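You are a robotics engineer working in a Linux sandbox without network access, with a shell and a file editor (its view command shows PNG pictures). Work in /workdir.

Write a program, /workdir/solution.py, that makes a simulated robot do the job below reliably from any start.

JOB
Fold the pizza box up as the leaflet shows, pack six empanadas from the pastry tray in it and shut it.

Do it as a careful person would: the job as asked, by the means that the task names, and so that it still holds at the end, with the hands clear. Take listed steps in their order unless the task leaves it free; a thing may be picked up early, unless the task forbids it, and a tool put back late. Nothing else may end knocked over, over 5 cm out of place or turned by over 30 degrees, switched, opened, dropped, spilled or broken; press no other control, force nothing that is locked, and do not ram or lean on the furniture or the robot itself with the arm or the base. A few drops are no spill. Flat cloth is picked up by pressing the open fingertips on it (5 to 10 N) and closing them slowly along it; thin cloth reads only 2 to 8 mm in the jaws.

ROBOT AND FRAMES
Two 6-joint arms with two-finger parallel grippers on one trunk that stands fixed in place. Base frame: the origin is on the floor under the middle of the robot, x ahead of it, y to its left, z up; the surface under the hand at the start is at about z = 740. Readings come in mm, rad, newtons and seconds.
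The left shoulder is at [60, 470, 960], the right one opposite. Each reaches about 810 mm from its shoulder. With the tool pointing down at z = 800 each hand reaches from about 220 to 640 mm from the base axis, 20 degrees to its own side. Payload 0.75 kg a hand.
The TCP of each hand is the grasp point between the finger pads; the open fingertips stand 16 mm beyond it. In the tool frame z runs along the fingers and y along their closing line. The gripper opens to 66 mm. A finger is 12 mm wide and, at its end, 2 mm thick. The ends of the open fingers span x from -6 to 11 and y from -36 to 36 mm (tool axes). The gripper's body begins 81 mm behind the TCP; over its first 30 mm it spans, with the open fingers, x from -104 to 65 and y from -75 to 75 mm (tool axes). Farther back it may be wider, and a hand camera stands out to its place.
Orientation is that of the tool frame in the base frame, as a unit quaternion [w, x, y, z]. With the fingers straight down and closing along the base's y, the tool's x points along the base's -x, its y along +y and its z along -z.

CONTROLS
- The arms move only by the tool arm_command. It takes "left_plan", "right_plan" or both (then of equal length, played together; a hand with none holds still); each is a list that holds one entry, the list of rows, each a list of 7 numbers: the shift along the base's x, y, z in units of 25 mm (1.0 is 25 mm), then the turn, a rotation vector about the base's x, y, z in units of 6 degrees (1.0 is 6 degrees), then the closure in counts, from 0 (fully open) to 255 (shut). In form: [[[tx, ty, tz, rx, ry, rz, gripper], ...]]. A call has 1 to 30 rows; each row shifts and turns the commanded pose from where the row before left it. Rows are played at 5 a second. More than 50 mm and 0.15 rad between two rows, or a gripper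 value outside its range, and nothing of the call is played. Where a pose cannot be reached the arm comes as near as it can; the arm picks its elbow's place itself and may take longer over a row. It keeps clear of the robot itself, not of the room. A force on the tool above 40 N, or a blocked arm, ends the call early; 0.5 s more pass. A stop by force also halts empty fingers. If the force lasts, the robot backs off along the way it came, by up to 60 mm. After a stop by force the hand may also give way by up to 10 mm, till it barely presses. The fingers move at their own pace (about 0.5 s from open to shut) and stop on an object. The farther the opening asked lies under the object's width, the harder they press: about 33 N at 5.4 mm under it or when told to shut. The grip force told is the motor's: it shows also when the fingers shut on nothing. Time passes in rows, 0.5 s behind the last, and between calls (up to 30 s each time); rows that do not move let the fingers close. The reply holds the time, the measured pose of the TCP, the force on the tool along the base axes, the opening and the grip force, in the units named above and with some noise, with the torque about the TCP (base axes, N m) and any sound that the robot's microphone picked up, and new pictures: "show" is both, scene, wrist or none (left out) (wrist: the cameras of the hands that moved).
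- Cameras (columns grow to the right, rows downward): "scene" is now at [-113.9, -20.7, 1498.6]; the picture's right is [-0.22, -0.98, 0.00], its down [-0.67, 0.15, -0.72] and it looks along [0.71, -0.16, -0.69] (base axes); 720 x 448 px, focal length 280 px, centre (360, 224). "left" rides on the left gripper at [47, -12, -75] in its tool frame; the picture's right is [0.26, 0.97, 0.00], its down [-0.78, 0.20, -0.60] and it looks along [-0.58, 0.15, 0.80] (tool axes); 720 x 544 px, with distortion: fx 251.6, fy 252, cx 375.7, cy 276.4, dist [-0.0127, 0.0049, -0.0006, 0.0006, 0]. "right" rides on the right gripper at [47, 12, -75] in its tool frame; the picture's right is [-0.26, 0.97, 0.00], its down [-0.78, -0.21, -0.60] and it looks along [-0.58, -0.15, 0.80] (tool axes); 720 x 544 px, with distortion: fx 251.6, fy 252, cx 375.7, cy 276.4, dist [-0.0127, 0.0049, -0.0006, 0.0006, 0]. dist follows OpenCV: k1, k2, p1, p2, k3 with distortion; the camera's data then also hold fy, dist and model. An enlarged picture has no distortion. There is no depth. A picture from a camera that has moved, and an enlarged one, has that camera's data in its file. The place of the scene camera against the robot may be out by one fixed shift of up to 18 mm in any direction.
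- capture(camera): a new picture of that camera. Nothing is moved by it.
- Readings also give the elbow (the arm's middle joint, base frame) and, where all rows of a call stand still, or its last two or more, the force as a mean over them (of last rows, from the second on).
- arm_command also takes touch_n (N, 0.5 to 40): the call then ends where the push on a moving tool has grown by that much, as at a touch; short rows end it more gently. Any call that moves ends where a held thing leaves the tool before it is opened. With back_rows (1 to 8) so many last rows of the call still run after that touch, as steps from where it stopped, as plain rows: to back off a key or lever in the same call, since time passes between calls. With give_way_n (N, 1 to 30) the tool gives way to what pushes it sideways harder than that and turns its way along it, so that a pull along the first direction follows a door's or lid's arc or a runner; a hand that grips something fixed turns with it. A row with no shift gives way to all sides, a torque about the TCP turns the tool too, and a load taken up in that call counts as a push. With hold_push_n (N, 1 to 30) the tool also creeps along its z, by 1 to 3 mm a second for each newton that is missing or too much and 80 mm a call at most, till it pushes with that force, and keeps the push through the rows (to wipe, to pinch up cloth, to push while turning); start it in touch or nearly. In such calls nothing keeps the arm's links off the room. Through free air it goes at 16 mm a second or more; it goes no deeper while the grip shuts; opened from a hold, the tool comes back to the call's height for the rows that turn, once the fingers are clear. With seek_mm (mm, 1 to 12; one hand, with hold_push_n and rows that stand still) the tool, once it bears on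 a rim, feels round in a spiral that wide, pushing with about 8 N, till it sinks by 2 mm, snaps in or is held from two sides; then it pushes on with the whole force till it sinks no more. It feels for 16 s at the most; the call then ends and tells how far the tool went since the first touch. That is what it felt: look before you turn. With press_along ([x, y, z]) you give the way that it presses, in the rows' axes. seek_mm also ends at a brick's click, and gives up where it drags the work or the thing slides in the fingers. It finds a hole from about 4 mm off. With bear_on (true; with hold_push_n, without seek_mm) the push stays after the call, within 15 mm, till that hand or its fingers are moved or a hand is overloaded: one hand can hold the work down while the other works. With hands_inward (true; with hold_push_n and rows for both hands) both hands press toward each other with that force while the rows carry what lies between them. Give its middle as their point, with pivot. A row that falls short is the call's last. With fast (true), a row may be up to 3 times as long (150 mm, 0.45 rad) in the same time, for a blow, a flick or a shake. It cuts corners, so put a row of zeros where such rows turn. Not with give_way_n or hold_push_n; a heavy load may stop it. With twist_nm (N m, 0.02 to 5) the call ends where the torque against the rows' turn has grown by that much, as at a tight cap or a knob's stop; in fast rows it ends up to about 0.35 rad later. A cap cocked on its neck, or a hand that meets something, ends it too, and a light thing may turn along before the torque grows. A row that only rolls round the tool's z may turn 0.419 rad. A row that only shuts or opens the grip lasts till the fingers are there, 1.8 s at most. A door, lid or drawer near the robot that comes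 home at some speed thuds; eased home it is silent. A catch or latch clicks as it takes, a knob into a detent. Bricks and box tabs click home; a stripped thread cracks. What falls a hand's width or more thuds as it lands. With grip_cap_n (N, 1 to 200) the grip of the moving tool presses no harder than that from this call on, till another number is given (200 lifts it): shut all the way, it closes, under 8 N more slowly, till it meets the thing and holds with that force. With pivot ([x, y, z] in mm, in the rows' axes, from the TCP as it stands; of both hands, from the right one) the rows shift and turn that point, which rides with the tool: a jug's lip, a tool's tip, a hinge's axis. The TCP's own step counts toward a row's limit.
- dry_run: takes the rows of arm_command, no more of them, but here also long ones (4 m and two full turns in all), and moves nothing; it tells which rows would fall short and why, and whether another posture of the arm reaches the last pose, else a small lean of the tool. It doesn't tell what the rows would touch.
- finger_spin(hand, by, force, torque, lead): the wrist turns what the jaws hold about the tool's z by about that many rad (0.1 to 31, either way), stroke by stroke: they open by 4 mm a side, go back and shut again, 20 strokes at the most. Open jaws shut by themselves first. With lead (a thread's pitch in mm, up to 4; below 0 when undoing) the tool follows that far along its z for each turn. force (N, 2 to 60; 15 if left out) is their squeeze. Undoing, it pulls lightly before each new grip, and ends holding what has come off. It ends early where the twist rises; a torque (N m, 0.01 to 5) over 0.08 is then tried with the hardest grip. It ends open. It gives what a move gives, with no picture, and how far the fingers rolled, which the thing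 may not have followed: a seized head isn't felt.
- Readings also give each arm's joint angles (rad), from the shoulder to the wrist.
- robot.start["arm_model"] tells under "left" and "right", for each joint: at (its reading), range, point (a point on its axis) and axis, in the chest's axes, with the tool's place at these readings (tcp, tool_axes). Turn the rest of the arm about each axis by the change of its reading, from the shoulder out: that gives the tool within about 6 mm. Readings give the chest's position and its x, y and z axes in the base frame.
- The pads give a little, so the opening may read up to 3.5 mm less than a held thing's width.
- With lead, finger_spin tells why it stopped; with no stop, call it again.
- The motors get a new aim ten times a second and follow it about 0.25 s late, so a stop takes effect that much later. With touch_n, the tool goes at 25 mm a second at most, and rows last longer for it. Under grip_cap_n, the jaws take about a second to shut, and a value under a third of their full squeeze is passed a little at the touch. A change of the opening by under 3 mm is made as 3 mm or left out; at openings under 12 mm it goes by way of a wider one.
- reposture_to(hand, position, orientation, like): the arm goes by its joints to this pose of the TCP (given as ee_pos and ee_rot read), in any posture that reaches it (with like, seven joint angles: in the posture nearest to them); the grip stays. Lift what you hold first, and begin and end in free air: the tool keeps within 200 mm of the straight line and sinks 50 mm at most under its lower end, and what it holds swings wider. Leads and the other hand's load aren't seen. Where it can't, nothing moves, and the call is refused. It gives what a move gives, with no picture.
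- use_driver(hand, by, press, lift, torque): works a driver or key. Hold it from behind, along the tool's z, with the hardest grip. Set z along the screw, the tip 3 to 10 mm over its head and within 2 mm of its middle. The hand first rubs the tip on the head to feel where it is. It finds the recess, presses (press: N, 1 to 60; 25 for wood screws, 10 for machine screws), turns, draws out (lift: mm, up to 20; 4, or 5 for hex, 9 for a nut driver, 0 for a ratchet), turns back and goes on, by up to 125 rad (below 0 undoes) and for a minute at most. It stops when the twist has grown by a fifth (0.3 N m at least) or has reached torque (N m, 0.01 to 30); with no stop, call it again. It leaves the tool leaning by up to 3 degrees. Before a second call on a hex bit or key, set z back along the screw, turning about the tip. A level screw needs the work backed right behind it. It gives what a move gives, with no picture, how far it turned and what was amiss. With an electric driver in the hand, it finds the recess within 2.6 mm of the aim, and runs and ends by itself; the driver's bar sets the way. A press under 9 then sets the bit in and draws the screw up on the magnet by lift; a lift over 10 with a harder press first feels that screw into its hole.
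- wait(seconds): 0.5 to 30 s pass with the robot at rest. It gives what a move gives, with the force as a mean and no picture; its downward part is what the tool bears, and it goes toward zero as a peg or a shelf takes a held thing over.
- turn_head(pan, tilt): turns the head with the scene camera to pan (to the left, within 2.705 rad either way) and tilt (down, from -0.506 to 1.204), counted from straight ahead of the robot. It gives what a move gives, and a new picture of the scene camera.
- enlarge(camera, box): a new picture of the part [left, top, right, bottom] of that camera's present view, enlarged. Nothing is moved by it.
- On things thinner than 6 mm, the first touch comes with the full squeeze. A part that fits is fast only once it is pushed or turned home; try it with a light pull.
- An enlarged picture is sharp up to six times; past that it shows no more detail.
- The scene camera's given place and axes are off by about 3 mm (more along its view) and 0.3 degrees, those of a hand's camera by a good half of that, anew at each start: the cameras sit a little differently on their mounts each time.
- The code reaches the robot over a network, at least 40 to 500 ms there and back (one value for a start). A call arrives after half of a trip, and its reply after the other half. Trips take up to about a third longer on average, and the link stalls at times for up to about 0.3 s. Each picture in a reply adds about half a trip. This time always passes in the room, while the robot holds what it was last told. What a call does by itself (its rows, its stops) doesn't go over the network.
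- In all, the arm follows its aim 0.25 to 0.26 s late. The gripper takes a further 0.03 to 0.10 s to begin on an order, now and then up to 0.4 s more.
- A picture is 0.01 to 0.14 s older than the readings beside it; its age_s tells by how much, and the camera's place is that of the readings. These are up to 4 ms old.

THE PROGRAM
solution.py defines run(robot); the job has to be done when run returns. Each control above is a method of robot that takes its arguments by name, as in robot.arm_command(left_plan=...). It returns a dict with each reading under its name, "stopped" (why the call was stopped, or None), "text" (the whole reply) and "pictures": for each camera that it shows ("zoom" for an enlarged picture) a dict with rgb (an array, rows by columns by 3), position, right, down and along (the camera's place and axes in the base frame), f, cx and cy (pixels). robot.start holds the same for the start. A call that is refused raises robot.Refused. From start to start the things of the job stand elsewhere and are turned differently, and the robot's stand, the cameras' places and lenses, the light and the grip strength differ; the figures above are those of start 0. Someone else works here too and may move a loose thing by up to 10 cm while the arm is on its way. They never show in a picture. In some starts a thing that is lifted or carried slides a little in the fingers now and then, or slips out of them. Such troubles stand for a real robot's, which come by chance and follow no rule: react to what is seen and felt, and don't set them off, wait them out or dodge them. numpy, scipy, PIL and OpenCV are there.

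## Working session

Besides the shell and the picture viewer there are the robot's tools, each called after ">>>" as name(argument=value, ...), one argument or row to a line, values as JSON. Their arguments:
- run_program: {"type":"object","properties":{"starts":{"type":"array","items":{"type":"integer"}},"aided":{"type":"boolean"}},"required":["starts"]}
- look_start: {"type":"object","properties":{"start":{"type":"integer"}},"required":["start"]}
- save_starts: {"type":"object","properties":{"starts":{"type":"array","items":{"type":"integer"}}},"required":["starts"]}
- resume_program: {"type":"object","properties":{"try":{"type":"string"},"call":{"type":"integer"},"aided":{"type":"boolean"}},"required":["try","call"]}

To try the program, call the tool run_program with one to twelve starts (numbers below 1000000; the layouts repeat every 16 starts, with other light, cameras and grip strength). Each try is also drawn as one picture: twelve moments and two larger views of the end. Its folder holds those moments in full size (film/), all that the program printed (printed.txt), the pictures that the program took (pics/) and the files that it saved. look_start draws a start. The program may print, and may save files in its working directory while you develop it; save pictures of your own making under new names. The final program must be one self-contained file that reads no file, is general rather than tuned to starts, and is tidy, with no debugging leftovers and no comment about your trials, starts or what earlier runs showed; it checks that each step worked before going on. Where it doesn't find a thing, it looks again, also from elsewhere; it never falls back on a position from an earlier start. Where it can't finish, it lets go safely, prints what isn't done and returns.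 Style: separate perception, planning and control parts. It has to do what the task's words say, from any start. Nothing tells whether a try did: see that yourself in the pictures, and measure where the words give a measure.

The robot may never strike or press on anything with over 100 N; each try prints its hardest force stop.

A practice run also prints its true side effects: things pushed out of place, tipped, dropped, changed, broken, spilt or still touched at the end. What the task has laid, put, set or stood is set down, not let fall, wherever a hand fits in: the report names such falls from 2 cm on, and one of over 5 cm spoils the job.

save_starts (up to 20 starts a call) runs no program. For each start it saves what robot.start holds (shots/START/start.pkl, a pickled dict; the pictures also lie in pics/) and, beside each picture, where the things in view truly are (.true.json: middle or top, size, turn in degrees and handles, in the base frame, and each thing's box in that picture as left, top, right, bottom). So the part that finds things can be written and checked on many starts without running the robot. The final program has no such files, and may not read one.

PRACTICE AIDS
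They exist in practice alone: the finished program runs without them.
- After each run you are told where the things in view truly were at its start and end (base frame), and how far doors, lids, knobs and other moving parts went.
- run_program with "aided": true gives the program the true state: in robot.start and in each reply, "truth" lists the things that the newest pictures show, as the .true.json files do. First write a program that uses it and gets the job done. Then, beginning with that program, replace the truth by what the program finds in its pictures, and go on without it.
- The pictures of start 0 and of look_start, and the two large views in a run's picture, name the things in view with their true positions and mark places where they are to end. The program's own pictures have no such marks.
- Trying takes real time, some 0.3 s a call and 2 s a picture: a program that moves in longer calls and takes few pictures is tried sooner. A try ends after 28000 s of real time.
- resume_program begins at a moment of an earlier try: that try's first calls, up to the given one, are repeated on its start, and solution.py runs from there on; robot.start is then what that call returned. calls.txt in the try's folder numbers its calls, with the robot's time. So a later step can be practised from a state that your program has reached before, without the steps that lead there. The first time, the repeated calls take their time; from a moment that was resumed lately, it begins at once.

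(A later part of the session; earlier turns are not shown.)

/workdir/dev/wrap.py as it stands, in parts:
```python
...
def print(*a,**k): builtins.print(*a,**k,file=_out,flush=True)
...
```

```bash
cd /workdir && cat src/70_job.py
```

```text
# =============================================================================
# Job
# =============================================================================

LOCKED = dict.fromkeys(("far side", "near side", "far front ear", "near front ear",
                        "front wall", "wall top", "inner wall"), 90.0)
HELD = 25.0         # the least opening of a hand with an empanada in it
RAISED = 13.0       # the least angle of the open lid at which a finger gets under it


def about(angle, reach, step=3.0):
    return angle + np.arange(-reach, reach + 0.1, step)


class Job:
    """The steps of the work. Each looks, acts, and looks again to see whether it is done."""

    def __init__(self, robot):
        self.link = Link(robot)
        self.left, self.right = self.link.arms
        self.camera = SceneCamera(self.link)
        self.box = self.tray = self.room = None
        self.packed, self.blocked = [], False

    def steps(self):
        return [("finding the box, the tray and the leaflet", self.survey),
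                ("folding the side walls up", self.fold_sides),
                ("turning the ears in", self.fold_ears),
                ("creasing the front wall's top", self.crease_top),
                ("folding the front wall up and over and locking its tabs", self.fold_front),
                ("folding the flap and raising the back wall", self.fold_lid),
                ("folding the wings in", self.fold_wings),
                ("packing six empanadas", self.pack),
                ("shutting the lid", self.shut)]

    # ---- looking ------------------------------------------------------------

    def look(self, arm=None, *folds, slack=5):
        """Brings the box model up to date; the hand's camera, if used, also corrects its arm.
        Tells whether the box was where it had been, and the arms did not have to clear the view."""
        if 2 < lid_slope(self.box) < 45 and not any("lid" in angles for angles in folds):
            folds = ({"back wall": about(self.box["back wall"], 3),
                      "lid": about(self.box["lid"], 9, 1.5)}, *folds)
        for attempt in range(3):
            if attempt:
                self.park()
                arm = None
            scene = self.camera.enlarge(np.vstack(self.box.outlines()), 45 + 60 * attempt)
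            shot = arm and arm.shoot()
            wrist = arm and arm.model.camera(shot)
            box, seen = track(self.box, scene, wrist, folds)
            moved = drift(self.box, box)
            if agreement(box, scene) > (0.33 if moved < slack else 0.45 - 0.03 * attempt):
                if arm and agreement(box, seen) > 0.5 and norm(seen.position - wrist.position) < 8:
                    arm.learn([(shot, seen)])
                self.box = box
                return moved < slack + 6 and not attempt
        raise Failure("the box cannot be made out")

    def confirm(self, arm, *folds, slack=5):
        """A last look before a hand goes in; ends the attempt if things are not as they were."""
        if not self.look(arm, *folds, slack=slack):
            raise Blocked("the box is not where it was")

    def calibrate(self, arm):
        """Learns what an arm's readings are out by from its camera's views of the box."""
        shots = []
        for _ in range(2):
            for pose in viewpoints(arm.hand, self.box):
                if arm.model.solve(pose) is not None:
                    arm.travel(pose, hold=2)
                    shot = arm.shoot()
                    self.look()
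                    shots.append((shot, self.box))
            for doubt in (6, 3, 1.5):
                sightings = clear_sightings(shots, arm.model.camera, doubt)
                arm.model.samples = []
                arm.learn(sightings)
            if len(sightings) >= 5:
                arm.cast += colour_cast(self.box, [seen for _, seen in sightings])
                return
        raise Failure(f"the {arm.hand} hand's camera does not make out the box")

    def look_at_tray(self):
        for attempt in range(3):
            if attempt:
                self.park()
            tray = find_tray(self.camera.enlarge(TRAY_SIDE, 100 * attempt), self.box)
            if tray is not None:
                self.tray = tray
                return
        raise Failure("the tray with the empanadas cannot be made out")

    def survey(self):
        self.park()
        for pan, tilt in ((-0.2, 0.85), (-0.45, 0.95), (0.05, 0.75)):
            view = self.camera.turn(pan, tilt)
            self.box = self.camera.calibrate(slide(Box(420.0, -300.0, 0.0), view, 300, 180)[0])
            if agreement(self.box, self.camera.show(self.box)) > 0.6:
                break
            self.camera.error[:] = 0
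        else:
            raise Failure("the flat box cannot be made out")
        self.calibrate(self.right)
        shift = np.r_[-self.right.model.base[:2], 0]
        self.right.model.shift(shift)
        self.camera.error[:3] += shift
        self.park()
        self.look()
        self.camera.cast += colour_cast(self.box, [self.camera.show(self.box)])
        self.room = find_room(self.camera.enlarge(FAR_SIDE_OF_TABLE, 0), self.box)
        self.look_at_tray()

    # ---- moving about -------------------------------------------------------

    def park(self, *arms):
        for arm in arms or (self.right, self.left):
            if norm(arm.goal.point - PARKED[arm.hand].point) > 40:
                self.let_go(arm)
                arm.rise(130)
                arm.travel(PARKED[arm.hand])

    def let_go(self, *arms):
        """Opens hands that are down at the work a little, draws them back and lifts them clear."""
        for arm in arms or (self.right, self.left):
            with suppress(Failure, self.link.robot.Refused):
                if arm.goal.point[2] < TABLE + 80:
                    loose = shifted(arm.goal, 3 * UP, min(OPEN, arm.gap + 14))
                    arm.push(loose, hold=3)
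                    arm.push(shifted(loose, -60 * loose.axes[:, 2]))
            with suppress(Failure, self.link.robot.Refused):
                if arm.goal.point[2] < TABLE + 129:
                    arm.rise(130)

    def insist(self, attempt, tries, trouble):
        """Repeats an attempt till it tells that its aim is reached; backs off where it is blocked."""
        for count in range(tries):
            try:
                done, self.blocked = attempt(count), False
            except Blocked:
                done, self.blocked = False, True
                self.let_go()
                with suppress(Failure):
                    self.look()
            if done:
                return
        raise Failure(trouble)

    def way_to(self, stand, reach, turn):
        return plan_drag(self.box, stands(self.room, self.tray)[stand], reach, turn)

    def misplaced(self, stand, reach, turn):
        """Whether the box has strayed too far; less will do where a hand has just been blocked."""
        return self.way_to(stand, *((10, 4) if self.blocked else (reach, turn))) is not None

    def place(self, stand, reach=9, turn=3.0):
        """Drags the box with a fingertip till it stands square at its place for some work."""
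        arm = self.right

        def drag(count):
            ease = 1 + max(0, count - 3) / 5
            way = self.way_to(stand, reach * ease, turn * ease)
            if way is None:
                return True
            box, (spot, goal) = self.box, way
            arm.travel(drag_pose(box, spot, 70 + 4 * lid_slope(box)))
            if self.look():
                arm.move(drag_pose(box, spot, 12))
                arm.push(drag_pose(box, spot, 1), drag_pose(box, spot, 0, 7), step=5, hold=0)
                level = arm.fingertip()[2] - TABLE - CARD
                arm.push(drag_pose(box, spot, level, 10), drag_pose(goal, spot, level, 10),
                         drag_pose(goal, spot, level), drag_pose(goal, spot, 70), step=10)
                self.box = box.changed({name: (box[name] + goal[name]) / 2 for name in PLACE})
                self.look()
            return False

        self.insist(drag, 14, "the box cannot be dragged into place")

    # ---- folding ------------------------------------------------------------

    def fold_over(self, stroke):
        """Sets the inner fingertip on the card, feeling for its level, and folds the panel over.
        Gives the panel's angle and the hand's roll at the end, and whether the hand got there."""
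        arm, finger = self.right, stroke.hinge.finger
        arm.travel(stroke.above(stroke.height, aside=-stroke.berth))
        arm.move(stroke.above(15, aside=-stroke.berth), stroke.above(14))
        arm.push(stroke.above(3), stroke.above(-0.5), stroke.above(-0.5, push=9), step=4)
        x, stroke.level = stroke.hinge.local(arm.fingertip(finger))
        stroke.inset = min(stroke.inset + 1, x)
        going = arm.attempt(*stroke.grip(), hold=3, grip_cap_n=stroke.squeeze)
        x, _ = stroke.hinge.local(arm.fingertip(finger))
        stroke.inset = min(stroke.inset, x + 1)
        poses, end, roll = stroke.fold()
        return end, roll, going and arm.attempt(*poses)

    def stroke(self, crease, aim, effort):
        """Makes one stroke. Tells whether that was meant to fold the panel all the way to aim."""
        arm, stroke = self.right, Stroke(self.box, crease, aim, effort)
        end, roll, through = self.fold_over(stroke)
        if through:
            self.link.wait(crease.hold if end >= aim - 1 else 1.5)
            with suppress(Blocked):
                arm.push(*stroke.release(end, roll), hold=0)
        arm.move(stroke.hover(), hold=2, grip_cap_n=200)
        return end >= aim - 1

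    def fold(self, crease, stand):
        """Strokes a panel up till it rests at its goal."""
        aim, complete, last, stalls = crease.aim, False, -np.inf, 0

        def attempt(count):
            nonlocal aim, complete, last, stalls
            if count % 8 == 7:
                self.park()
                self.look_at_tray()
                self.place(stand)
            self.right.travel(Stroke(self.box, crease, aim).hover(), hold=2)
            self.look(self.right, {crease.panel: np.arange(-3, crease.goal + 28, 3.0)})
            angle = self.box[crease.panel]
            if angle >= crease.goal:
                return True
            if self.misplaced(stand, 26, 7):
                self.place(stand)
                return False
            if complete and angle > crease.goal - 10:
                aim = min(aim + 6, 168)
            last, stalls = angle, stalls + int(angle < last + 8)
            complete = self.stroke(crease, aim, EFFORTS[stalls % len(EFFORTS)] if angle < 30 else EASY)
            return False

        self.place(stand)
        self.insist(attempt, 48, f"the {crease.panel} does not stay folded")

    def fold_sides(self):
        self.fold(FAR_SIDE, "far side")
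        self.fold(NEAR_SIDE, "near side")

    def turn_ear(self, ear, count):
        arm, side, (aim, goal) = self.right, PANELS[ear].parent, EARS[ear]
        stand, turn = ("far ears", 13) if "far" in ear else ("near side", 8)
        if self.misplaced(stand, 24, turn):
            self.place(stand)
        arm.travel(ear_pose(self.box, ear, self.box[ear], 26, 53), hold=2)
        self.confirm(arm, {side: about(self.box[side], 12)}, {ear: about(self.box[ear], 24)})
        box, angle = self.box, self.box[ear]
        aim, goal = min(aim + 4 * count, 166), goal - max(0, count - 2)
        if angle >= goal:
            return True
        arm.move(ear_pose(box, ear, angle, 26, 38))
        arm.move(ear_pose(box, ear, angle, 26))
        arm.push(ear_pose(box, ear, angle, 0), hold=3, grip_cap_n=15)
        arm.push(*(ear_pose(box, ear, a, 0, push=4) for a in np.linspace(angle, aim, 16)), turn=8)
        self.link.wait(5 + 5 * count)
        arm.push(*(ear_pose(box, ear, a, 0) for a in np.linspace(aim, 0.6 * aim, 6)),
                 ear_pose(box, ear, 0.6 * aim, 22), turn=8, grip_cap_n=200)
        arm.move(ear_pose(box, ear, 0.6 * aim, 22, 53), hold=2)
        self.look(arm, {ear: np.arange(-30, 121, 3.0)}, {side: about(box[side], 12)})
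        return self.box[ear] >= goal

    def fold_ears(self):
        for ear in EARS:
            self.insist(partial(self.turn_ear, ear), 6, f"the {ear} does not stay in")

    def raise_front(self):
        """The right hand folds the front wall upright and holds it till the left has it pinned."""
        left, right = self.left, self.right
        right.travel(Stroke(self.box, FRONT_WALL, FRONT_WALL.aim).hover())
        left.travel(pinning_pose(self.box, 80, back=130))
        self.confirm(right)
        stroke = Stroke(self.box, FRONT_WALL, FRONT_WALL.aim, EASY._replace(squeeze=18))
        end, roll, through = self.fold_over(stroke)
        if not (through and right.attempt(*(stroke.folding(end, more, 3)
                                            for more in np.linspace(roll, stroke.ROLL, 8)))):
            raise Blocked("the front wall has slipped")
        self.box = self.box.changed({"front wall": 90.0, "wall top": min(self.box["wall top"], 95)})
        left.move(pinning_pose(self.box, 45), hold=2)
        self.confirm(left, {"wall top": about(self.box["wall top"], 15)})
        box = self.box
        left.move(pinning_pose(box, 16))
        left.push(pinning_pose(box, 3), pinning_pose(box, 0, 22), step=4, hold=2)
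        right.push(stroke.above(0, stroke.ROLL, right.gap + 4, 12),
                   stroke.above(0, stroke.ROLL, right.gap + 4),
                   stroke.above(1, stroke.ROLL, OPEN, aside=3), hold=2, grip_cap_n=200)
        right.push(*(stroke.above(height, stroke.ROLL, OPEN, aside=aside)
                     for aside, height in ((9, 6), (23, 17), (62, 42))), hold=0)
        if left.fingertip()[2] < TABLE + WALL - 15:
            self.let_go(left)
            raise Blocked("the front wall has sprung back")
        right.move(right_hinge(box).pose(41, 85, 0, 56))

    def push_inner_wall(self):
        """The right hand takes over from the left, and squeezes the inner wall to the front wall."""
        left, right = self.left, self.right
        hinge = right_hinge(self.box)
        right.move(hinge.pose(41, 56, 0, 56))
        right.push(*(hinge.pose(x, z, 0, gap, (0, -push)) for x, z, gap, push in (
            (41, 42, 56, 4), (40, 36, 50, 10), (38, 30, 42, 12), (35, 26, 37, 11))), step=6, hold=2)
        left.push(pinning_pose(self.box, 0), pinning_pose(self.box, 25, back=15),
                  pinning_pose(self.box, 90, back=130))
        hinge = front_hinge(self.box, 80)
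        for x, z, gap, push in ((33, 22, 36, 7), (30, 15, 32, 9), (26, 11, 28, 11), (23, 9, 25, 11)):
            right.push(hinge.pose(x, z, 0, gap, (0, -push), gap - 3), step=6, turn=3, hold=2)
        right.push(hinge.pose(22, 9, 0, 23, (0, -10), 0), hold=4)
        self.seat_tabs(hinge)

    def seat_tabs(self, hinge):
        """Rocks the hand that pinches front wall and inner wall till they come together. It then
        bears down and eases the pinch, so that the tabs creep back till they drop into their slots.
        """
        arm = self.right
        for roll in (-8, -16, -8, 0) * 4:
            gap = arm.gap
            if gap < 13:
                break
            arm.push(hinge.pose(gap * cos(roll) - 1.5, 8 - gap * sin(roll), roll, gap, (0, -6), 0),
                     hold=4)
        x, z = hinge.local(arm.fingertip(hinge.finger))
        for squeeze in (200, 24, 18, 14, 10, 7, 4):
            arm.push(hinge.pose(x, z, 0, 8, (0, -14), 0), hold=2, grip_cap_n=squeeze)
        arm.push(shifted(arm.goal, 0, 30), hold=2, grip_cap_n=200)
        arm.rise(HOVER + TIP)

    def lock_tabs(self, along):
        """Pinches the inner wall upright over its slots and presses it down till both tabs click."""
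        arm = self.right
        self.box = self.box.changed(LOCKED)
        arm.travel(front_hinge(self.box, along).pose(20, HOVER, 0, 30), hold=2)
        self.look(arm)
        hinge = front_hinge(self.box, along)
        for height in (HOVER, 26, 14):
            arm.move(hinge.pose(20, height, 0, 30))
        arm.push(hinge.pose(8, 14, 0, 8, asked=0), hold=6)
        self.seat_tabs(hinge)
        self.look(arm)
        hinge = front_hinge(self.box, along)
        arm.move(hinge.pose(4, 70, 0, 0), hold=2)
        arm.move(hinge.pose(4, 60, 0, 0))
        for push in (6, 13, 20):
            if self.link.clicks < 2:
                arm.push(hinge.pose(4, 53, 0, 0, (0, -push)), hold=4)
        arm.push(hinge.pose(4, 53, 0, 0), hinge.pose(4, 90, 0, 0))

    def crease_top(self):
        self.look_at_tray()
        self.fold(WALL_TOP, "wall top")
        self.place("both hands")
        self.park(self.right)
        self.calibrate(self.left)

    def front_is_up(self):
        self.box = self.box.changed(LOCKED)
        self.look(None, {"front wall": np.arange(0, 91, 5.0), "wall top": np.arange(56, 137, 8.0),
                         "inner wall": (0,)}, {"far side": (80, 83, 86)}, {"near side": (80, 83, 86)})
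        up = self.box["front wall"] > 70
        self.box = self.box.changed(LOCKED if up else {
            "wall top": self.box["wall top"] + self.box["inner wall"], "inner wall": 0})
        return up

    def fold_front(self):
        def attempt(count):
            if count:
                self.park()
            if not (count and self.front_is_up()):
                self.link.clicks = 0
                self.fold(FRONT_WALL, "front wall")
                self.place("both hands", 14, 5)
                self.raise_front()
                if self.front_is_up():
                    self.push_inner_wall()
                return False
            self.lock_tabs((-60, 0, 60)[count % 3])
            return self.link.clicks >= 2

        self.insist(attempt, 9, "the front wall's tabs do not click home")
        self.look()

    def hold_box(self):
        """The left hand presses the box down where it is to be packed, unless it does already."""
        left = self.left
        if left.goal.wrench.any():
            return
        self.place("packing")
        self.right.travel(flap_pose(self.box, 26, 90))
        left.travel(holding_pose(self.box, 70), hold=2)
        self.confirm(left)
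        left.move(holding_pose(self.box, 12))
        left.push(holding_pose(self.box, 0), holding_pose(self.box, 0, 16), step=4)

    def lift_lid(self, top):
        """Takes the lid by its flap and lifts it so far that the back wall's crease takes a set."""
        arm = self.right
        arm.travel(flap_pose(self.box, 26, 90), hold=2)
        self.confirm(arm, {"flap": about(self.box["flap"], 12)})
        box, slope = self.box, lid_slope(self.box)
        arm.move(flap_pose(box, 26, 32))
        arm.move(flap_pose(box, 26))
        arm.push(flap_pose(box, 0), hold=5, grip_cap_n=10)
        if arm.gap < 1:
            raise Blocked("the flap is not in the grip")
        arm.push(*(flap_pose(box, 0, 0, a - slope) for a in np.linspace(slope, top, 14)), step=12)
        self.link.wait(8)
        arm.push(*(flap_pose(box, 0, 0, a - slope) for a in np.linspace(top, 20, 8)))
        arm.push(flap_pose(box, 26, 0, 19 - slope), hold=2, grip_cap_n=200)
        arm.move(flap_pose(box, 26, 70, 19 - slope))
        self.box = box.changed({"back wall": 10.0, "lid": 10.0})
        self.look(None, {"back wall": np.arange(0, 25, 4.0), "lid": np.arange(-3, 28, 1.5)})

    def fork_wing(self, wing):
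        """Gets a finger under a wing of the raised lid and gives the wing its first bend."""
        arm = self.right
        arm.travel(fork_pose(self.box, wing, -25, 125))
        arm.move(fork_pose(self.box, wing, -25, 70), hold=2)
        self.confirm(arm)
        box = self.box
        for back in (36, 0):
            arm.move(fork_pose(box, wing, -25, back))
        arm.push(*(fork_pose(box, wing, angle) for angle in range(-15, 56, 5)), grip_cap_n=20)
        self.link.wait(8)
        arm.push(*(fork_pose(box, wing, angle) for angle in range(45, -16, -10)), grip_cap_n=200)
        arm.move(fork_pose(box, wing, -15, 125), hold=2)
        self.look(arm, {wing: np.arange(-6, 60, 3.0)}, {"flap": about(box["flap"], 15)})

    def raise_back(self):
        """Raises back wall and lid till they stand clear of the table, with the wings started."""
        def attempt(count):
            flat = [wing for wing in ("far wing", "near wing") if self.box[wing] < 11]
            if lid_slope(self.box) >= RAISED and not flat:
                return True
            self.hold_box()
            if lid_slope(self.box) < RAISED:
                self.lift_lid(min(62 + 5 * count, 85))
            else:
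                self.fork_wing(flat[0])
            return False

        self.insist(attempt, 12, "back wall and wings do not stay raised")
        self.park(self.left)

    def fold_lid(self):
        self.look_at_tray()
        self.fold(LID_FLAP, "packing")
        self.raise_back()

    def fold_wings(self):
        self.fold(FAR_WING, "lid")
        self.fold(NEAR_WING, "lid")
        self.look_at_tray()
        self.place("packing")
        self.raise_back()

    # ---- packing ------------------------------------------------------------

    def grip(self, arm):
        """Shuts the fingers too gently to dent pastry. Gives the opening at which they come to rest."""
        shut = shifted(arm.goal, 0, 0)
        arm.push(shut, hold=9, grip_cap_n=4)
        for _ in range(4):
            gap = arm.gap
            arm.push(shut, grip_cap_n=4)
            if abs(arm.gap - gap) < 0.5:
                break
        arm.push(shut, hold=4, grip_cap_n=6)
        return arm.gap

    def bring(self, arm, way, place):
        """Tells whether the empanada in the hand has come the way and rests at the place."""
        with suppress(Blocked):
            arm.move(*way, step=32, turn=8)
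            return arm.gap > HELD and arm.lower(shifted(place, 0, 0), 15, -12) < 16 and arm.gap > HELD
        return False

    def carry(self, arm, empanada, target, haul, approach):
        """Takes an empanada to a place, after a closer look at it. Tells whether it got there."""
        _, pick, place = plan_carry(arm, empanada, target, haul, self.room)
        arm.travel(sighting_pose(pick), hold=2)
        found = [e._replace(floor=empanada.floor)
                 for e in find_empanadas(arm.view(), empanada.centre, 120)
                 if norm(e.centre - empanada.centre) < 35]
        plan = found and plan_carry(arm, found[0], target, haul, self.room)
        if not plan:
            return False
        pick, place = shifted(plan[1], 0, min(approach.gap, plan[1].gap)), plan[2]
        way = carry_path(self.box, pick, place, haul)
        arm.travel(shifted(pick, 75 * UP))
        arrived = False
        top = 39 if empanada.floor > TABLE + CARD else 57
        if (arm.lower(pick, top, approach.bottom) < 13
                and approach.narrowest < self.grip(arm) < haul.widest):
            arrived = self.bring(arm, way, place)
            if not arrived and arm.gap > HELD:
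                reached = np.argmin([norm(pose.point - arm.goal.point) for pose in way])
                self.bring(arm, way[reached::-1], pick)
        arm.push(shifted(arm.goal, 0, np.clip(arm.gap + 6, 56, OPEN)), hold=2, grip_cap_n=200)
        arm.rise(105)
        return arrived

    def look_for_empanadas(self):
        """Checks those that have been packed. Gives those astray in the box, and those outside it."""
        self.park(self.left)
        self.right.travel(overview_pose(self.box), hold=2)
        self.look()
        self.right.travel(overview_pose(self.box))
        box, close, wide = self.box, self.right.view(), self.camera.enlarge(TRAY_SIDE, 40)
        self.packed = [slot for slot in self.packed if covered(close, slot_place(box, slot)) > 0.6]
        strays = [e for e in find_boxed(close, box)
                  if all(norm(e.centre - slot_place(box, slot).centre) > 25 for slot in self.packed)]
        tray = find_tray(wide, box)
        self.tray = self.tray if tray is None else tray
        loose = find_loose(wide, box, self.tray) or find_loose(close, box, self.tray)
        missing = max(0, len(SLOTS) - len(self.packed) - len(strays))
        if missing and not loose:
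            self.left.travel(tray_view_pose(self.tray), hold=2)
            loose = find_loose(self.left.view(), box, self.tray)
            self.park(self.left)
        return strays, loose[:missing]

    def pack(self):
        misses = 0

        def attempt(_):
            nonlocal misses
            strays, loose = self.look_for_empanadas()
            enough = len(self.packed) + len(strays) >= len(SLOTS)
            turn, style = divmod(misses, len(APPROACHES))
            if enough and (turn or not strays):
                return True
            free = {slot: slot_place(self.box, slot) for slot in SLOTS if slot not in self.packed}
            carries = plan_packing(self.left, self.right, strays, loose, free.values(),
                                   self.tray, self.room)
            misses += 1
            for arm, empanada, target, haul in list(itertools.islice(carries, turn + 1))[-1:]:
                if self.carry(arm, empanada, target, haul, APPROACHES[style]):
                    self.packed += [slot for slot, place in free.items() if place is target]
                    misses = 0
            return False

        self.insist(attempt, 60, "not all six empanadas are in the box")

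    # ---- shutting -----------------------------------------------------------

    def brace(self):
        self.left.travel(bracing_pose(self.box, 70))
        self.left.move(bracing_pose(self.box, 16))
        self.left.push(bracing_pose(self.box), step=6)

    def bring_lid_over(self):
        """The right hand pushes on the lid close to its crease, so that the back wall is what gives,
        till that stands upright. Its tip then slides outward and swings the lid over till it is ajar.
        """
        left, right, box = self.left, self.right, self.box
        self.brace()
        (first, *free), touching = lid_entry(box)
        right.travel(first)
        for pose in free:
            right.move(pose)
        right.push(*touching, step=15)
        right.push(*(lid_pose(box, *values) for values in (
            (18, 60, 22, 3), (32, 60, 22, 5), (46, 60, 22, 5), (70, 50, 30, 6))), step=5)
        right.push(lid_pose(box, 90, 42, 36, 8), step=5)
        left.push(bracing_pose(box, push=5))
        self.link.wait(20)
        right.push(lid_pose(box, 90, 53, 50, 6), lid_pose(box, 90, AJAR - 5, 72, 3),
                   lid_pose(box, 90, AJAR - 2.5, 95, 2), step=5)
        self.box = box.changed({"back wall": 90.0, "lid": float(AJAR)})

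    def tuck_and_press(self):
        """The left hand guides the flap inside the front wall while the right presses the lid home."""
        left, right = self.left, self.right
        left.move(bracing_pose(self.box, 70))
        left.travel(tuck_pose(self.box, self.box["flap"], -20, 45), hold=2)
        self.confirm(left, {"back wall": np.arange(20, 91, 5.0), "lid": np.arange(50, 125, 2.0)},
                     {"flap": about(self.box["flap"], 15)}, slack=20)
        box, flap = self.box, self.box["flap"]
        if box["back wall"] < 72:
            raise Blocked("the back wall is not upright")
        for clear in (25, 8, 2):
            left.move(tuck_pose(box, flap, clear=clear))
        for angle in (70, 80, 90, 100):
            if angle > flap:
                left.push(tuck_pose(box, angle, push=min(5, (angle - 50) / 6)), step=4)
        for lid, push in ((72, 3), (76, 5), (80, 6), (83, 6)):
            right.push(lid_pose(box, 90, lid, 92, push), step=4)
        left.move(shifted(left.goal, box.axes @ [0, 12, 4]), shifted(left.goal, box.axes @ [0, 70, 40]))
        self.brace()
        right.push(lid_pose(box, 90, 90, 95, 5), lid_pose(box, 90, 90, 150, 6), step=6, hold=3)
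        right.push(lid_pose(box, 90, 90, 150), lid_pose(box, 90, 80, 150), lid_pose(box, 90, 50, 150))

    def look_at_lid(self):
        """Tells whether the lid, left alone, hides the empanadas and lies level."""
        self.park()
        self.link.wait(5)
        scene = self.camera.show(self.box)
        hidden = np.mean([covered(scene, slot_place(self.box, slot)) for slot in SLOTS]) < 0.5
        self.box = self.box.changed(dict(zip(("back wall", "lid"), (90, 90) if hidden else (30, 50))))
        self.look(None, {"back wall": np.arange(14, 95, 4.0), "lid": np.arange(-4, 97, 2.0)}, slack=20)
        return hidden and self.box["back wall"] > 78 and lid_slope(self.box) > 174

    def shut(self):
        def attempt(_):
            with suppress(Blocked):
                self.bring_lid_over()
                self.tuck_and_press()
            self.let_go()
            return self.look_at_lid()

        self.insist(attempt, 4, "the lid does not stay shut")


def run(robot):
    job = Job(robot)
    steps = job.steps()
    for index, (_, step) in enumerate(steps):
        try:
            step()
        except (Failure, robot.Refused) as trouble:
            job.let_go()
            print(f"Stopped, as {trouble}. Not done:", "; ".join(name for name, _ in steps[index:]))
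            return
    print("The box is folded, holds six empanadas and is shut.")
```

View /workdir/runs/112_start119/film.png

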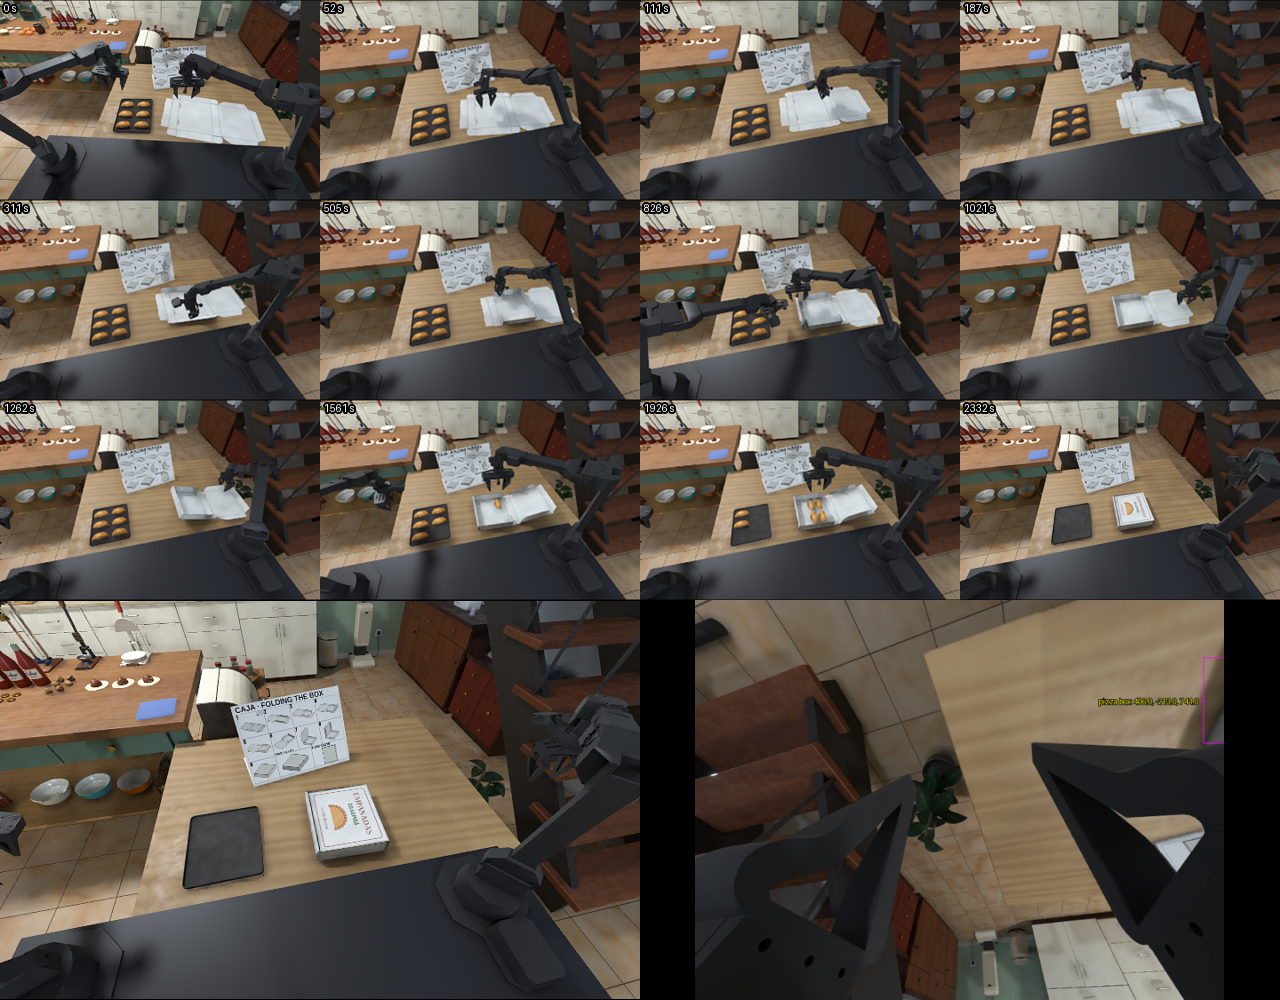

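```bash
cd /workdir && ls runs/112_start119/pics | grep -v json | tail -14; cat dev/ends.py; grep -n "def lid_pose" -A32 src/*plan*.py; grep -n "def lid_entry" -A25 src/*plan*.py; grep -n "EARS\b" -A4 src/*plan*.py; grep -n "_WING = " -A2 src/*plan*.py; cat dev/build.sh
```

```text
872_zoom.png
875_left.png
909_zoom.png
911_right.png
912_zoom.png
915_right.png
944_zoom.png
947_right.png
948_zoom.png
951_left.png
986_zoom.png
988_right.png
989_zoom.png
992_right.png
import sys,glob,json,cv2,numpy as np
key=lambda f:int(f.split('/')[-1].split('_')[0])
T=[]
for r in sorted(glob.glob(f'/workdir/runs/{sys.argv[1]}_*'),key=lambda r:int(r.split('start')[1])):
    if 'is shut' not in open(r+'/printed.txt').read(): continue
    a=cv2.imread(sorted(glob.glob(r+'/pics/*_right.png'),key=key)[-1])[0:300,170:570]
    b=cv2.imread(sorted(glob.glob(r+'/pics/*_zoom.png'),key=key)[-1])[20:430,110:610]
    t=np.hstack([cv2.resize(a,(300,225),interpolation=cv2.INTER_AREA),cv2.resize(b,(275,225),interpolation=cv2.INTER_AREA)])
    cv2.putText(t,r.split('start')[1],(5,22),0,.8,(0,255,255),2); T.append(t)
T+=[T[0]*0]*(-len(T)%3)
cv2.imwrite('/workdir/v/ends.png',np.vstack([np.hstack(T[i:i+3]) for i in range(0,len(T),3)]))
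259:def lid_pose(box, wall, lid, reach, push=0):
260-    """The right hand's tip on the outside of the lid."""
261-    outward = swing(wall + lid - 90)
262-    return behind_pose(box, on_lid(wall, lid, reach) + 2 * outward,
263-                       np.interp(wall + lid, [100, 150], [45, 30]), -push * outward)
264-
265-
266-def lid_entry(box):
267-    """Poses in free air, then poses in touch, that take the right hand's tip to the foot of the
268-    lid. The lid, which it first lifts if that is low, then leans on the back of the hand."""
269-    wall, lid, foot = box["back wall"], box["lid"], behind_pose(box, [-175, 38])
270-    y, z = on_lid(wall, lid, LID)
271-    if wall + lid > 58:
272-        return [behind_pose(box, [min(y, -160) - 60, height]) for height in (190, 38)], [foot]
273-    return ([behind_pose(box, spot)
274-             for spot in ([y - 60, z + 108], [y - 42, z + 8], [y + 15, max(z - 47, 12)])],
275-            [lid_pose(box, 0.7 * slope, 0.3 * slope, 188)
276-             for slope in np.linspace(wall + lid - 6, 75, 9)]
277-            + [behind_pose(box, spot, 60) for spot in ([-140, 194], [-148, 90])] + [foot])
278-
279-
280-def bracing_pose(box, clear=0, push=0):
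281-    """The shut left hand's tip against the front wall, so that the box cannot slide forward."""
282-    return tip_pose(box.at(0, WALL_Y + 4 + clear, 32 + 0.8 * clear), box.axes @ rx(-48) @ DOWN, 0,
283-                    box.axes @ [0, -push, 0])
284-
285-
286-AJAR = 68
287-
288-
289-def tuck_pose(box, flap, depth=28, clear=0, push=0):
290-    """The shut left hand's slanted side against the flap's edge, with the lid ajar."""
291-    y, z = on_lid(90, AJAR, LID) + FLAP * swing(90 + AJAR + flap)
266:def lid_entry(box):
267-    """Poses in free air, then poses in touch, that take the right hand's tip to the foot of the
268-    lid. The lid, which it first lifts if that is low, then leans on the back of the hand."""
269-    wall, lid, foot = box["back wall"], box["lid"], behind_pose(box, [-175, 38])
270-    y, z = on_lid(wall, lid, LID)
271-    if wall + lid > 58:
272-        return [behind_pose(box, [min(y, -160) - 60, height]) for height in (190, 38)], [foot]
273-    return ([behind_pose(box, spot)
274-             for spot in ([y - 60, z + 108], [y - 42, z + 8], [y + 15, max(z - 47, 12)])],
275-            [lid_pose(box, 0.7 * slope, 0.3 * slope, 188)
276-             for slope in np.linspace(wall + lid - 6, 75, 9)]
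277-            + [behind_pose(box, spot, 60) for spot in ([-140, 194], [-148, 90])] + [foot])
278-
279-
280-def bracing_pose(box, clear=0, push=0):
281-    """The shut left hand's tip against the front wall, so that the box cannot slide forward."""
282-    return tip_pose(box.at(0, WALL_Y + 4 + clear, 32 + 0.8 * clear), box.axes @ rx(-48) @ DOWN, 0,
283-                    box.axes @ [0, -push, 0])
284-
285-
286-AJAR = 68
287-
288-
289-def tuck_pose(box, flap, depth=28, clear=0, push=0):
290-    """The shut left hand's slanted side against the flap's edge, with the lid ajar."""
291-    y, z = on_lid(90, AJAR, LID) + FLAP * swing(90 + AJAR + flap)
190:EARS = {"near front ear": (149, 76), "near back ear": (157, 86),
191-        "far back ear": (157, 86), "far front ear": (149, 76)}
192-
193-
194-def ear_pose(box, ear, angle, gap, lift=0, push=0):
86:FAR_WING = Crease("far wing", WING_X, -330, 180, WING, -1, 90, 158, 12, 46)
87:NEAR_WING = Crease("near wing", -WING_X, -330, 0, WING, 1, 90, 158, 12, 46)
88-LID_FLAP = Crease("flap", 0, FLAP_Y, 90, FLAP, 1, 52, 104, 8, 46)
89-
#!/bin/bash
# build.sh final | build.sh dev [last] [resume]
cd /workdir; cat src/[0-9]*.py > /tmp/sol.py
if [ "$1" = final ]; then cp /tmp/sol.py solution.py; else
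( cat /tmp/sol.py; cat dev/wrap.py; echo "LAST=${2:-9}; RESUME='$3'"; [ -n "$4" ] && cat $4 ) > solution.py; fi
python3 -m py_compile solution.py
```

```bash
cd /workdir && python3 - <<'E'
import glob,cv2,numpy as np
key=lambda f:int(f.split('/')[-1].split('_')[0])
rows=[]
for s in (119,112,115):
    r=f'runs/112_start{s}'
    R=sorted(glob.glob(r+'/pics/*_right.png'),key=key); Z=sorted(glob.glob(r+'/pics/*_zoom.png'),key=key); L=sorted(glob.glob(r+'/pics/*_left.png'),key=key)
    print(s,[key(f) for f in R[-2:]],[key(f) for f in Z[-6:]],[key(f) for f in L[-2:]])
    ims=[cv2.resize(cv2.imread(f),(600,420),interpolation=cv2.INTER_AREA) for f in (Z[-5],Z[-3],L[-1])]
    rows.append(np.hstack(ims))
cv2.imwrite('v/e119.png',np.vstack(rows))
E
cat dev/wrap.py
```

```text
119 [1068, 1100] [1065, 1098, 1101, 1120, 1150, 1151] [1028, 1121]
112 [1190, 1222] [1187, 1220, 1223, 1241, 1272, 1273] [1151, 1242]
115 [1242, 1271] [1239, 1269, 1272, 1291, 1320, 1321] [1200, 1292]


# ---------------- dev wrapper ----------------
import pickle, sys, types, builtins, traceback, time as _time, os
_m=types.ModuleType('sol'); _m.__dict__.update(globals()); sys.modules['sol']=_m
for _c in list(globals().values()):
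    if isinstance(_c,type) and _c.__module__==Job.__module__ and _c is not Job: _c.__module__='sol'
_out=open('out.txt','w')
def print(*a,**k): builtins.print(*a,**k,file=_out,flush=True)
np.set_printoptions(precision=1,suppress=True,linewidth=200)
_NAME={'left':'far','right':'near'}
def _name(n):
    n=n.replace('pizza box ','').replace('lid wing','wing').replace('lid flap','flap')
    return ' '.join(_NAME.get(w,w) for w in n.split())
_PIV={'pizza box':(0,0),'back wall':(0,-111.6),'front wall':(0,111.6),'far side':(126.5,0),'near side':(-126.5,0)}
def _truepose(T):
    a=[];b=[]
    for t in T:
        n=_name(t['name'])
        if n in _PIV: a.append(_PIV[n]); b.append(t.get('pivot',t['centre'])[:2])
    if len(a)<3: return None
    a=np.array(a,float);b=np.array(b,float);a0,b0=a.mean(0),b.mean(0);H=(a-a0).T@(b-b0); y=np.degrees(np.arctan2(H[0,1]-H[1,0],H[0,0]+H[1,1]))
    return np.r_[b0-rz(y)[:2,:2]@a0,y]
_ab=lambda n:''.join(w[0] for w in n.split())
class D: T={}; log=[]; n=0; job=None; pics=[]; E=[]; last=[]
_call=Link.call
def call(self,name,**k):
    r=_call(self,name,**k); D.n+=1
    T=r.get('truth',[]); D.T.update({_name(t['name']):t['now'] for t in T if 'now' in t}); p=_truepose(T)
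    if p is not None: D.T['pose']=p
    if name=='enlarge' or r['pictures']: D.last=T
    D.log.append((name,k,{a:b for a,b in r.items() if a!='pictures'},{a:{x:y for x,y in b.items() if x!='rgb'} for a,b in r['pictures'].items()}))
    if r.get('stopped'):
        s=r['stopped']; f=sys._getframe(); st=[]
        while f: st.append(f); f=f.f_back
        where=[f"{f.f_code.co_name}:{f.f_lineno}" for f in st if 'Job' in f.f_code.co_qualname][:1]
        print(f'   stop#{D.n}','held' if 'held thing' in s else s.split('(')[1][:62],*where)
    for l in r['text'].split('\n'):
        if 'out of reach' in l or 'heard' in l: print(f'   !!#{D.n}',l.replace('out of reach, approached as far as the arm can','OOR')[:130])
    return r
Link.call=call
_track=track; CHEAT=False
def track(box,scene,wrist,folds):
    b,seen=_track(box,scene,wrist,folds); names=list({n:0 for a in folds for n in a})
    e=(np.array([b[k] for k in PLACE])-D.T['pose']) if 'pose' in D.T else ''
    s=' '.join(f"{_ab(n)}={b[n]:.0f}/{D.T.get(n,np.nan):.0f}" for n in names)
    w=f"w{agreement(b,seen):.2f} {seen.position-wrist.position}" if wrist else ''
    D.pics.append((D.n,dict(box.state),dict(b.state),D.job.camera.error.copy(),wrist and (wrist.position,wrist.axes),dict(D.T),folds,bool(wrist)))
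    bad={n:D.T[n] for n in names if n in D.T and abs(b[n]-D.T[n])>7}
    print(f"  look#{D.n} {b['x']:.0f},{b['y']:.0f},{b['yaw']:.0f} e{e} s{agreement(b,scene):.2f}",w,s,'WRONG' if bad else '')
    return (b.changed(bad) if CHEAT else b),seen
_learn=Calibration.learn
def learn(self,S):
    _learn(self,S)
    if len(S)!=1: print('  learn',len(S),[round(float(norm(self.camera(a).position-b.position)),1) for a,b in S])
Calibration.learn=learn
def _wrapm(name,after=None):
    f=getattr(Job,name)
    def g(self,*a,**k):
        r=f(self,*a,**k); after(self,a,r); return r
    setattr(Job,name,g)
def _all(job):
    if 'truth' not in job.link.robot.start: return ''
    r=job.link.call('capture',camera='scene'); return ' '.join(f"{_ab(n)}={v:.0f}" for n,v in sorted(D.T.items()) if n!='pose' and abs(v)>.9)+f" {D.T.get('pose')}"
_insist=Job.insist
def insist(self,attempt,tries,trouble):
    def a(c):
        try: return attempt(c)
        except Blocked as e: print('  BLOCKED',e,[f'{f.name}:{f.lineno}' for f in traceback.extract_tb(e.__traceback__)][1:4]); raise
    return _insist(self,a,tries,trouble)
Job.insist=insist
_wrapm('stroke',lambda s,a,r:print(f'  stroke {a[0].panel} aim {a[1]} sq {a[2]} full {r}'))
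_place=Job.place
def place(self,*a):
    n=D.n; _place(self,*a)
    if D.n>n: print(f'  placed {a[0]} in {D.n-n}')
Job.place=place
_wrapm('look_at_tray',lambda s,a,r:print('  tray',s.tray.mean(0),s.tray[:,1].min().round(),'room',s.room))
_wrapm('calibrate',lambda s,a,r:print('  cal',a[0].hand,len(a[0].model.samples),np.degrees(a[0].model.values[:12]),a[0].model.values[12:]))
_wrapm('raise_front',lambda s,a,r:print('  raised',_all(s)))
_wrapm('push_inner_wall',lambda s,a,r:print('  pushed',_all(s)))
_wrapm('bring_lid_over',lambda s,a,r:print('  over',_all(s)))
_wrapm('tuck_and_press',lambda s,a,r:print('  tucked',_all(s)))
_wrapm('grip',lambda s,a,r:print('  grip',a[0].hand,a[0].gap,r,'lean',np.degrees(np.arcsin(a[0].goal.axes[:2,2]))))
_wrapm('look_for_empanadas',lambda s,a,r:print('  packed',len(s.packed),'strays',len(r[0]),'loose',len(r[1]),'tray',s.tray.mean(0)))
_lower=Arm.lower
def lower(self,p,a,b):
    h=_lower(self,p,a,b); print(f'  lower {h:.1f}/{self.goal.point[2]-p.point[2]:.0f} xy{self.pose.point[:2]-p.point[:2]}'); return h
Arm.lower=lower
def _emps(job):
    if 'truth' not in job.link.robot.start: return ''
    T=job.link.call('capture',camera='scene')['truth']; p=D.T['pose']; b=Box(*p)
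    return [(*b.local(np.array(t['centre'])).round().astype(int).tolist(),int(wrap(t['yaw']-p[2],180)),t['tilt']) for t in T if t['name']=='empanada' and b.local(np.array(t['centre']))[1]<125],[t['centre'][:2] for t in T if 'tray' in t['name']]
_wrapm('carry',lambda s,a,r:print('  carry',a[0].hand,a[1].centre,r,_emps(s)))
_find=find_empanadas
def find_empanadas(view,centre,half):
    E=_find(view,centre,half); T=[t for t in D.last if t['name']=='empanada']
    if half==120:
        e=[e for e in E if norm(e.centre-centre)<35]
        if e and T: t=min(T,key=lambda t:norm(t['centre'][:2]-e[0].centre)); print('  hover err',e[0].centre-t['centre'][:2],round(wrap(e[0].yaw-t['yaw'],180)),'scene err',centre-t['centre'][:2])
        else: print('  hover',len(e))
    return E
def _save(job,i):
    rob=job.link.robot; rd=job.link.readings; job.link.robot=job.link.readings=None
    pickle.dump((job.__dict__,D.T),open(f'ck{i}.pkl','wb')); job.link.robot=rob; job.link.readings=rd
def run(robot):
    job=Job(robot); first=0; D.job=job
    if RESUME:
        job.__dict__,D.T=pickle.load(open(RESUME,'rb')); job.link.robot=robot; job.link.readings=robot.start; first=int(RESUME[-5])+1; job.link.arms=[job.left,job.right]; job.__dict__.setdefault('packed',[]); job.__dict__.setdefault('blocked',False); [o.__dict__.setdefault('cast',0.) for o in (job.left,job.right,job.camera)]
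    steps=job.steps(); t0=_time.time()
    try:
        for i,(name,step) in list(enumerate(steps))[first:LAST+1]:
            print('==',name); step(); job.link.wait(.5); _save(job,i); n=D.n
            print(f'CK{i} call {n} t {job.link.readings["time_s"]:.0f} real {_time.time()-t0:.0f}',_all(job))
        print('DONE',_emps(job))
    except (Failure,robot.Refused) as e:
        print('FAILED',repr(e),[f'{f.name}:{f.lineno}' for f in traceback.extract_tb(e.__traceback__)][1:],_all(job)); job.let_go()
    except Exception: print(traceback.format_exc())
    print('END real',round(_time.time()-t0),'cpu',round(_time.process_time()))
    pickle.dump(D.log,open('log.pkl','wb')); pickle.dump(D.pics,open('looks.pkl','wb'))
_wrapm('lift_lid',lambda s,a,r:print('  lifted',a,_all(s)))
_wrapm('fork_wing',lambda s,a,r:print('  forked',a,_all(s)))
_wait=Link.wait
def wait(self,seconds):
    _wait(self,seconds)
    if seconds==8 and sys._getframe(1).f_code.co_name!='stroke': print('  holding',_all(D.job))
Link.wait=wait
```

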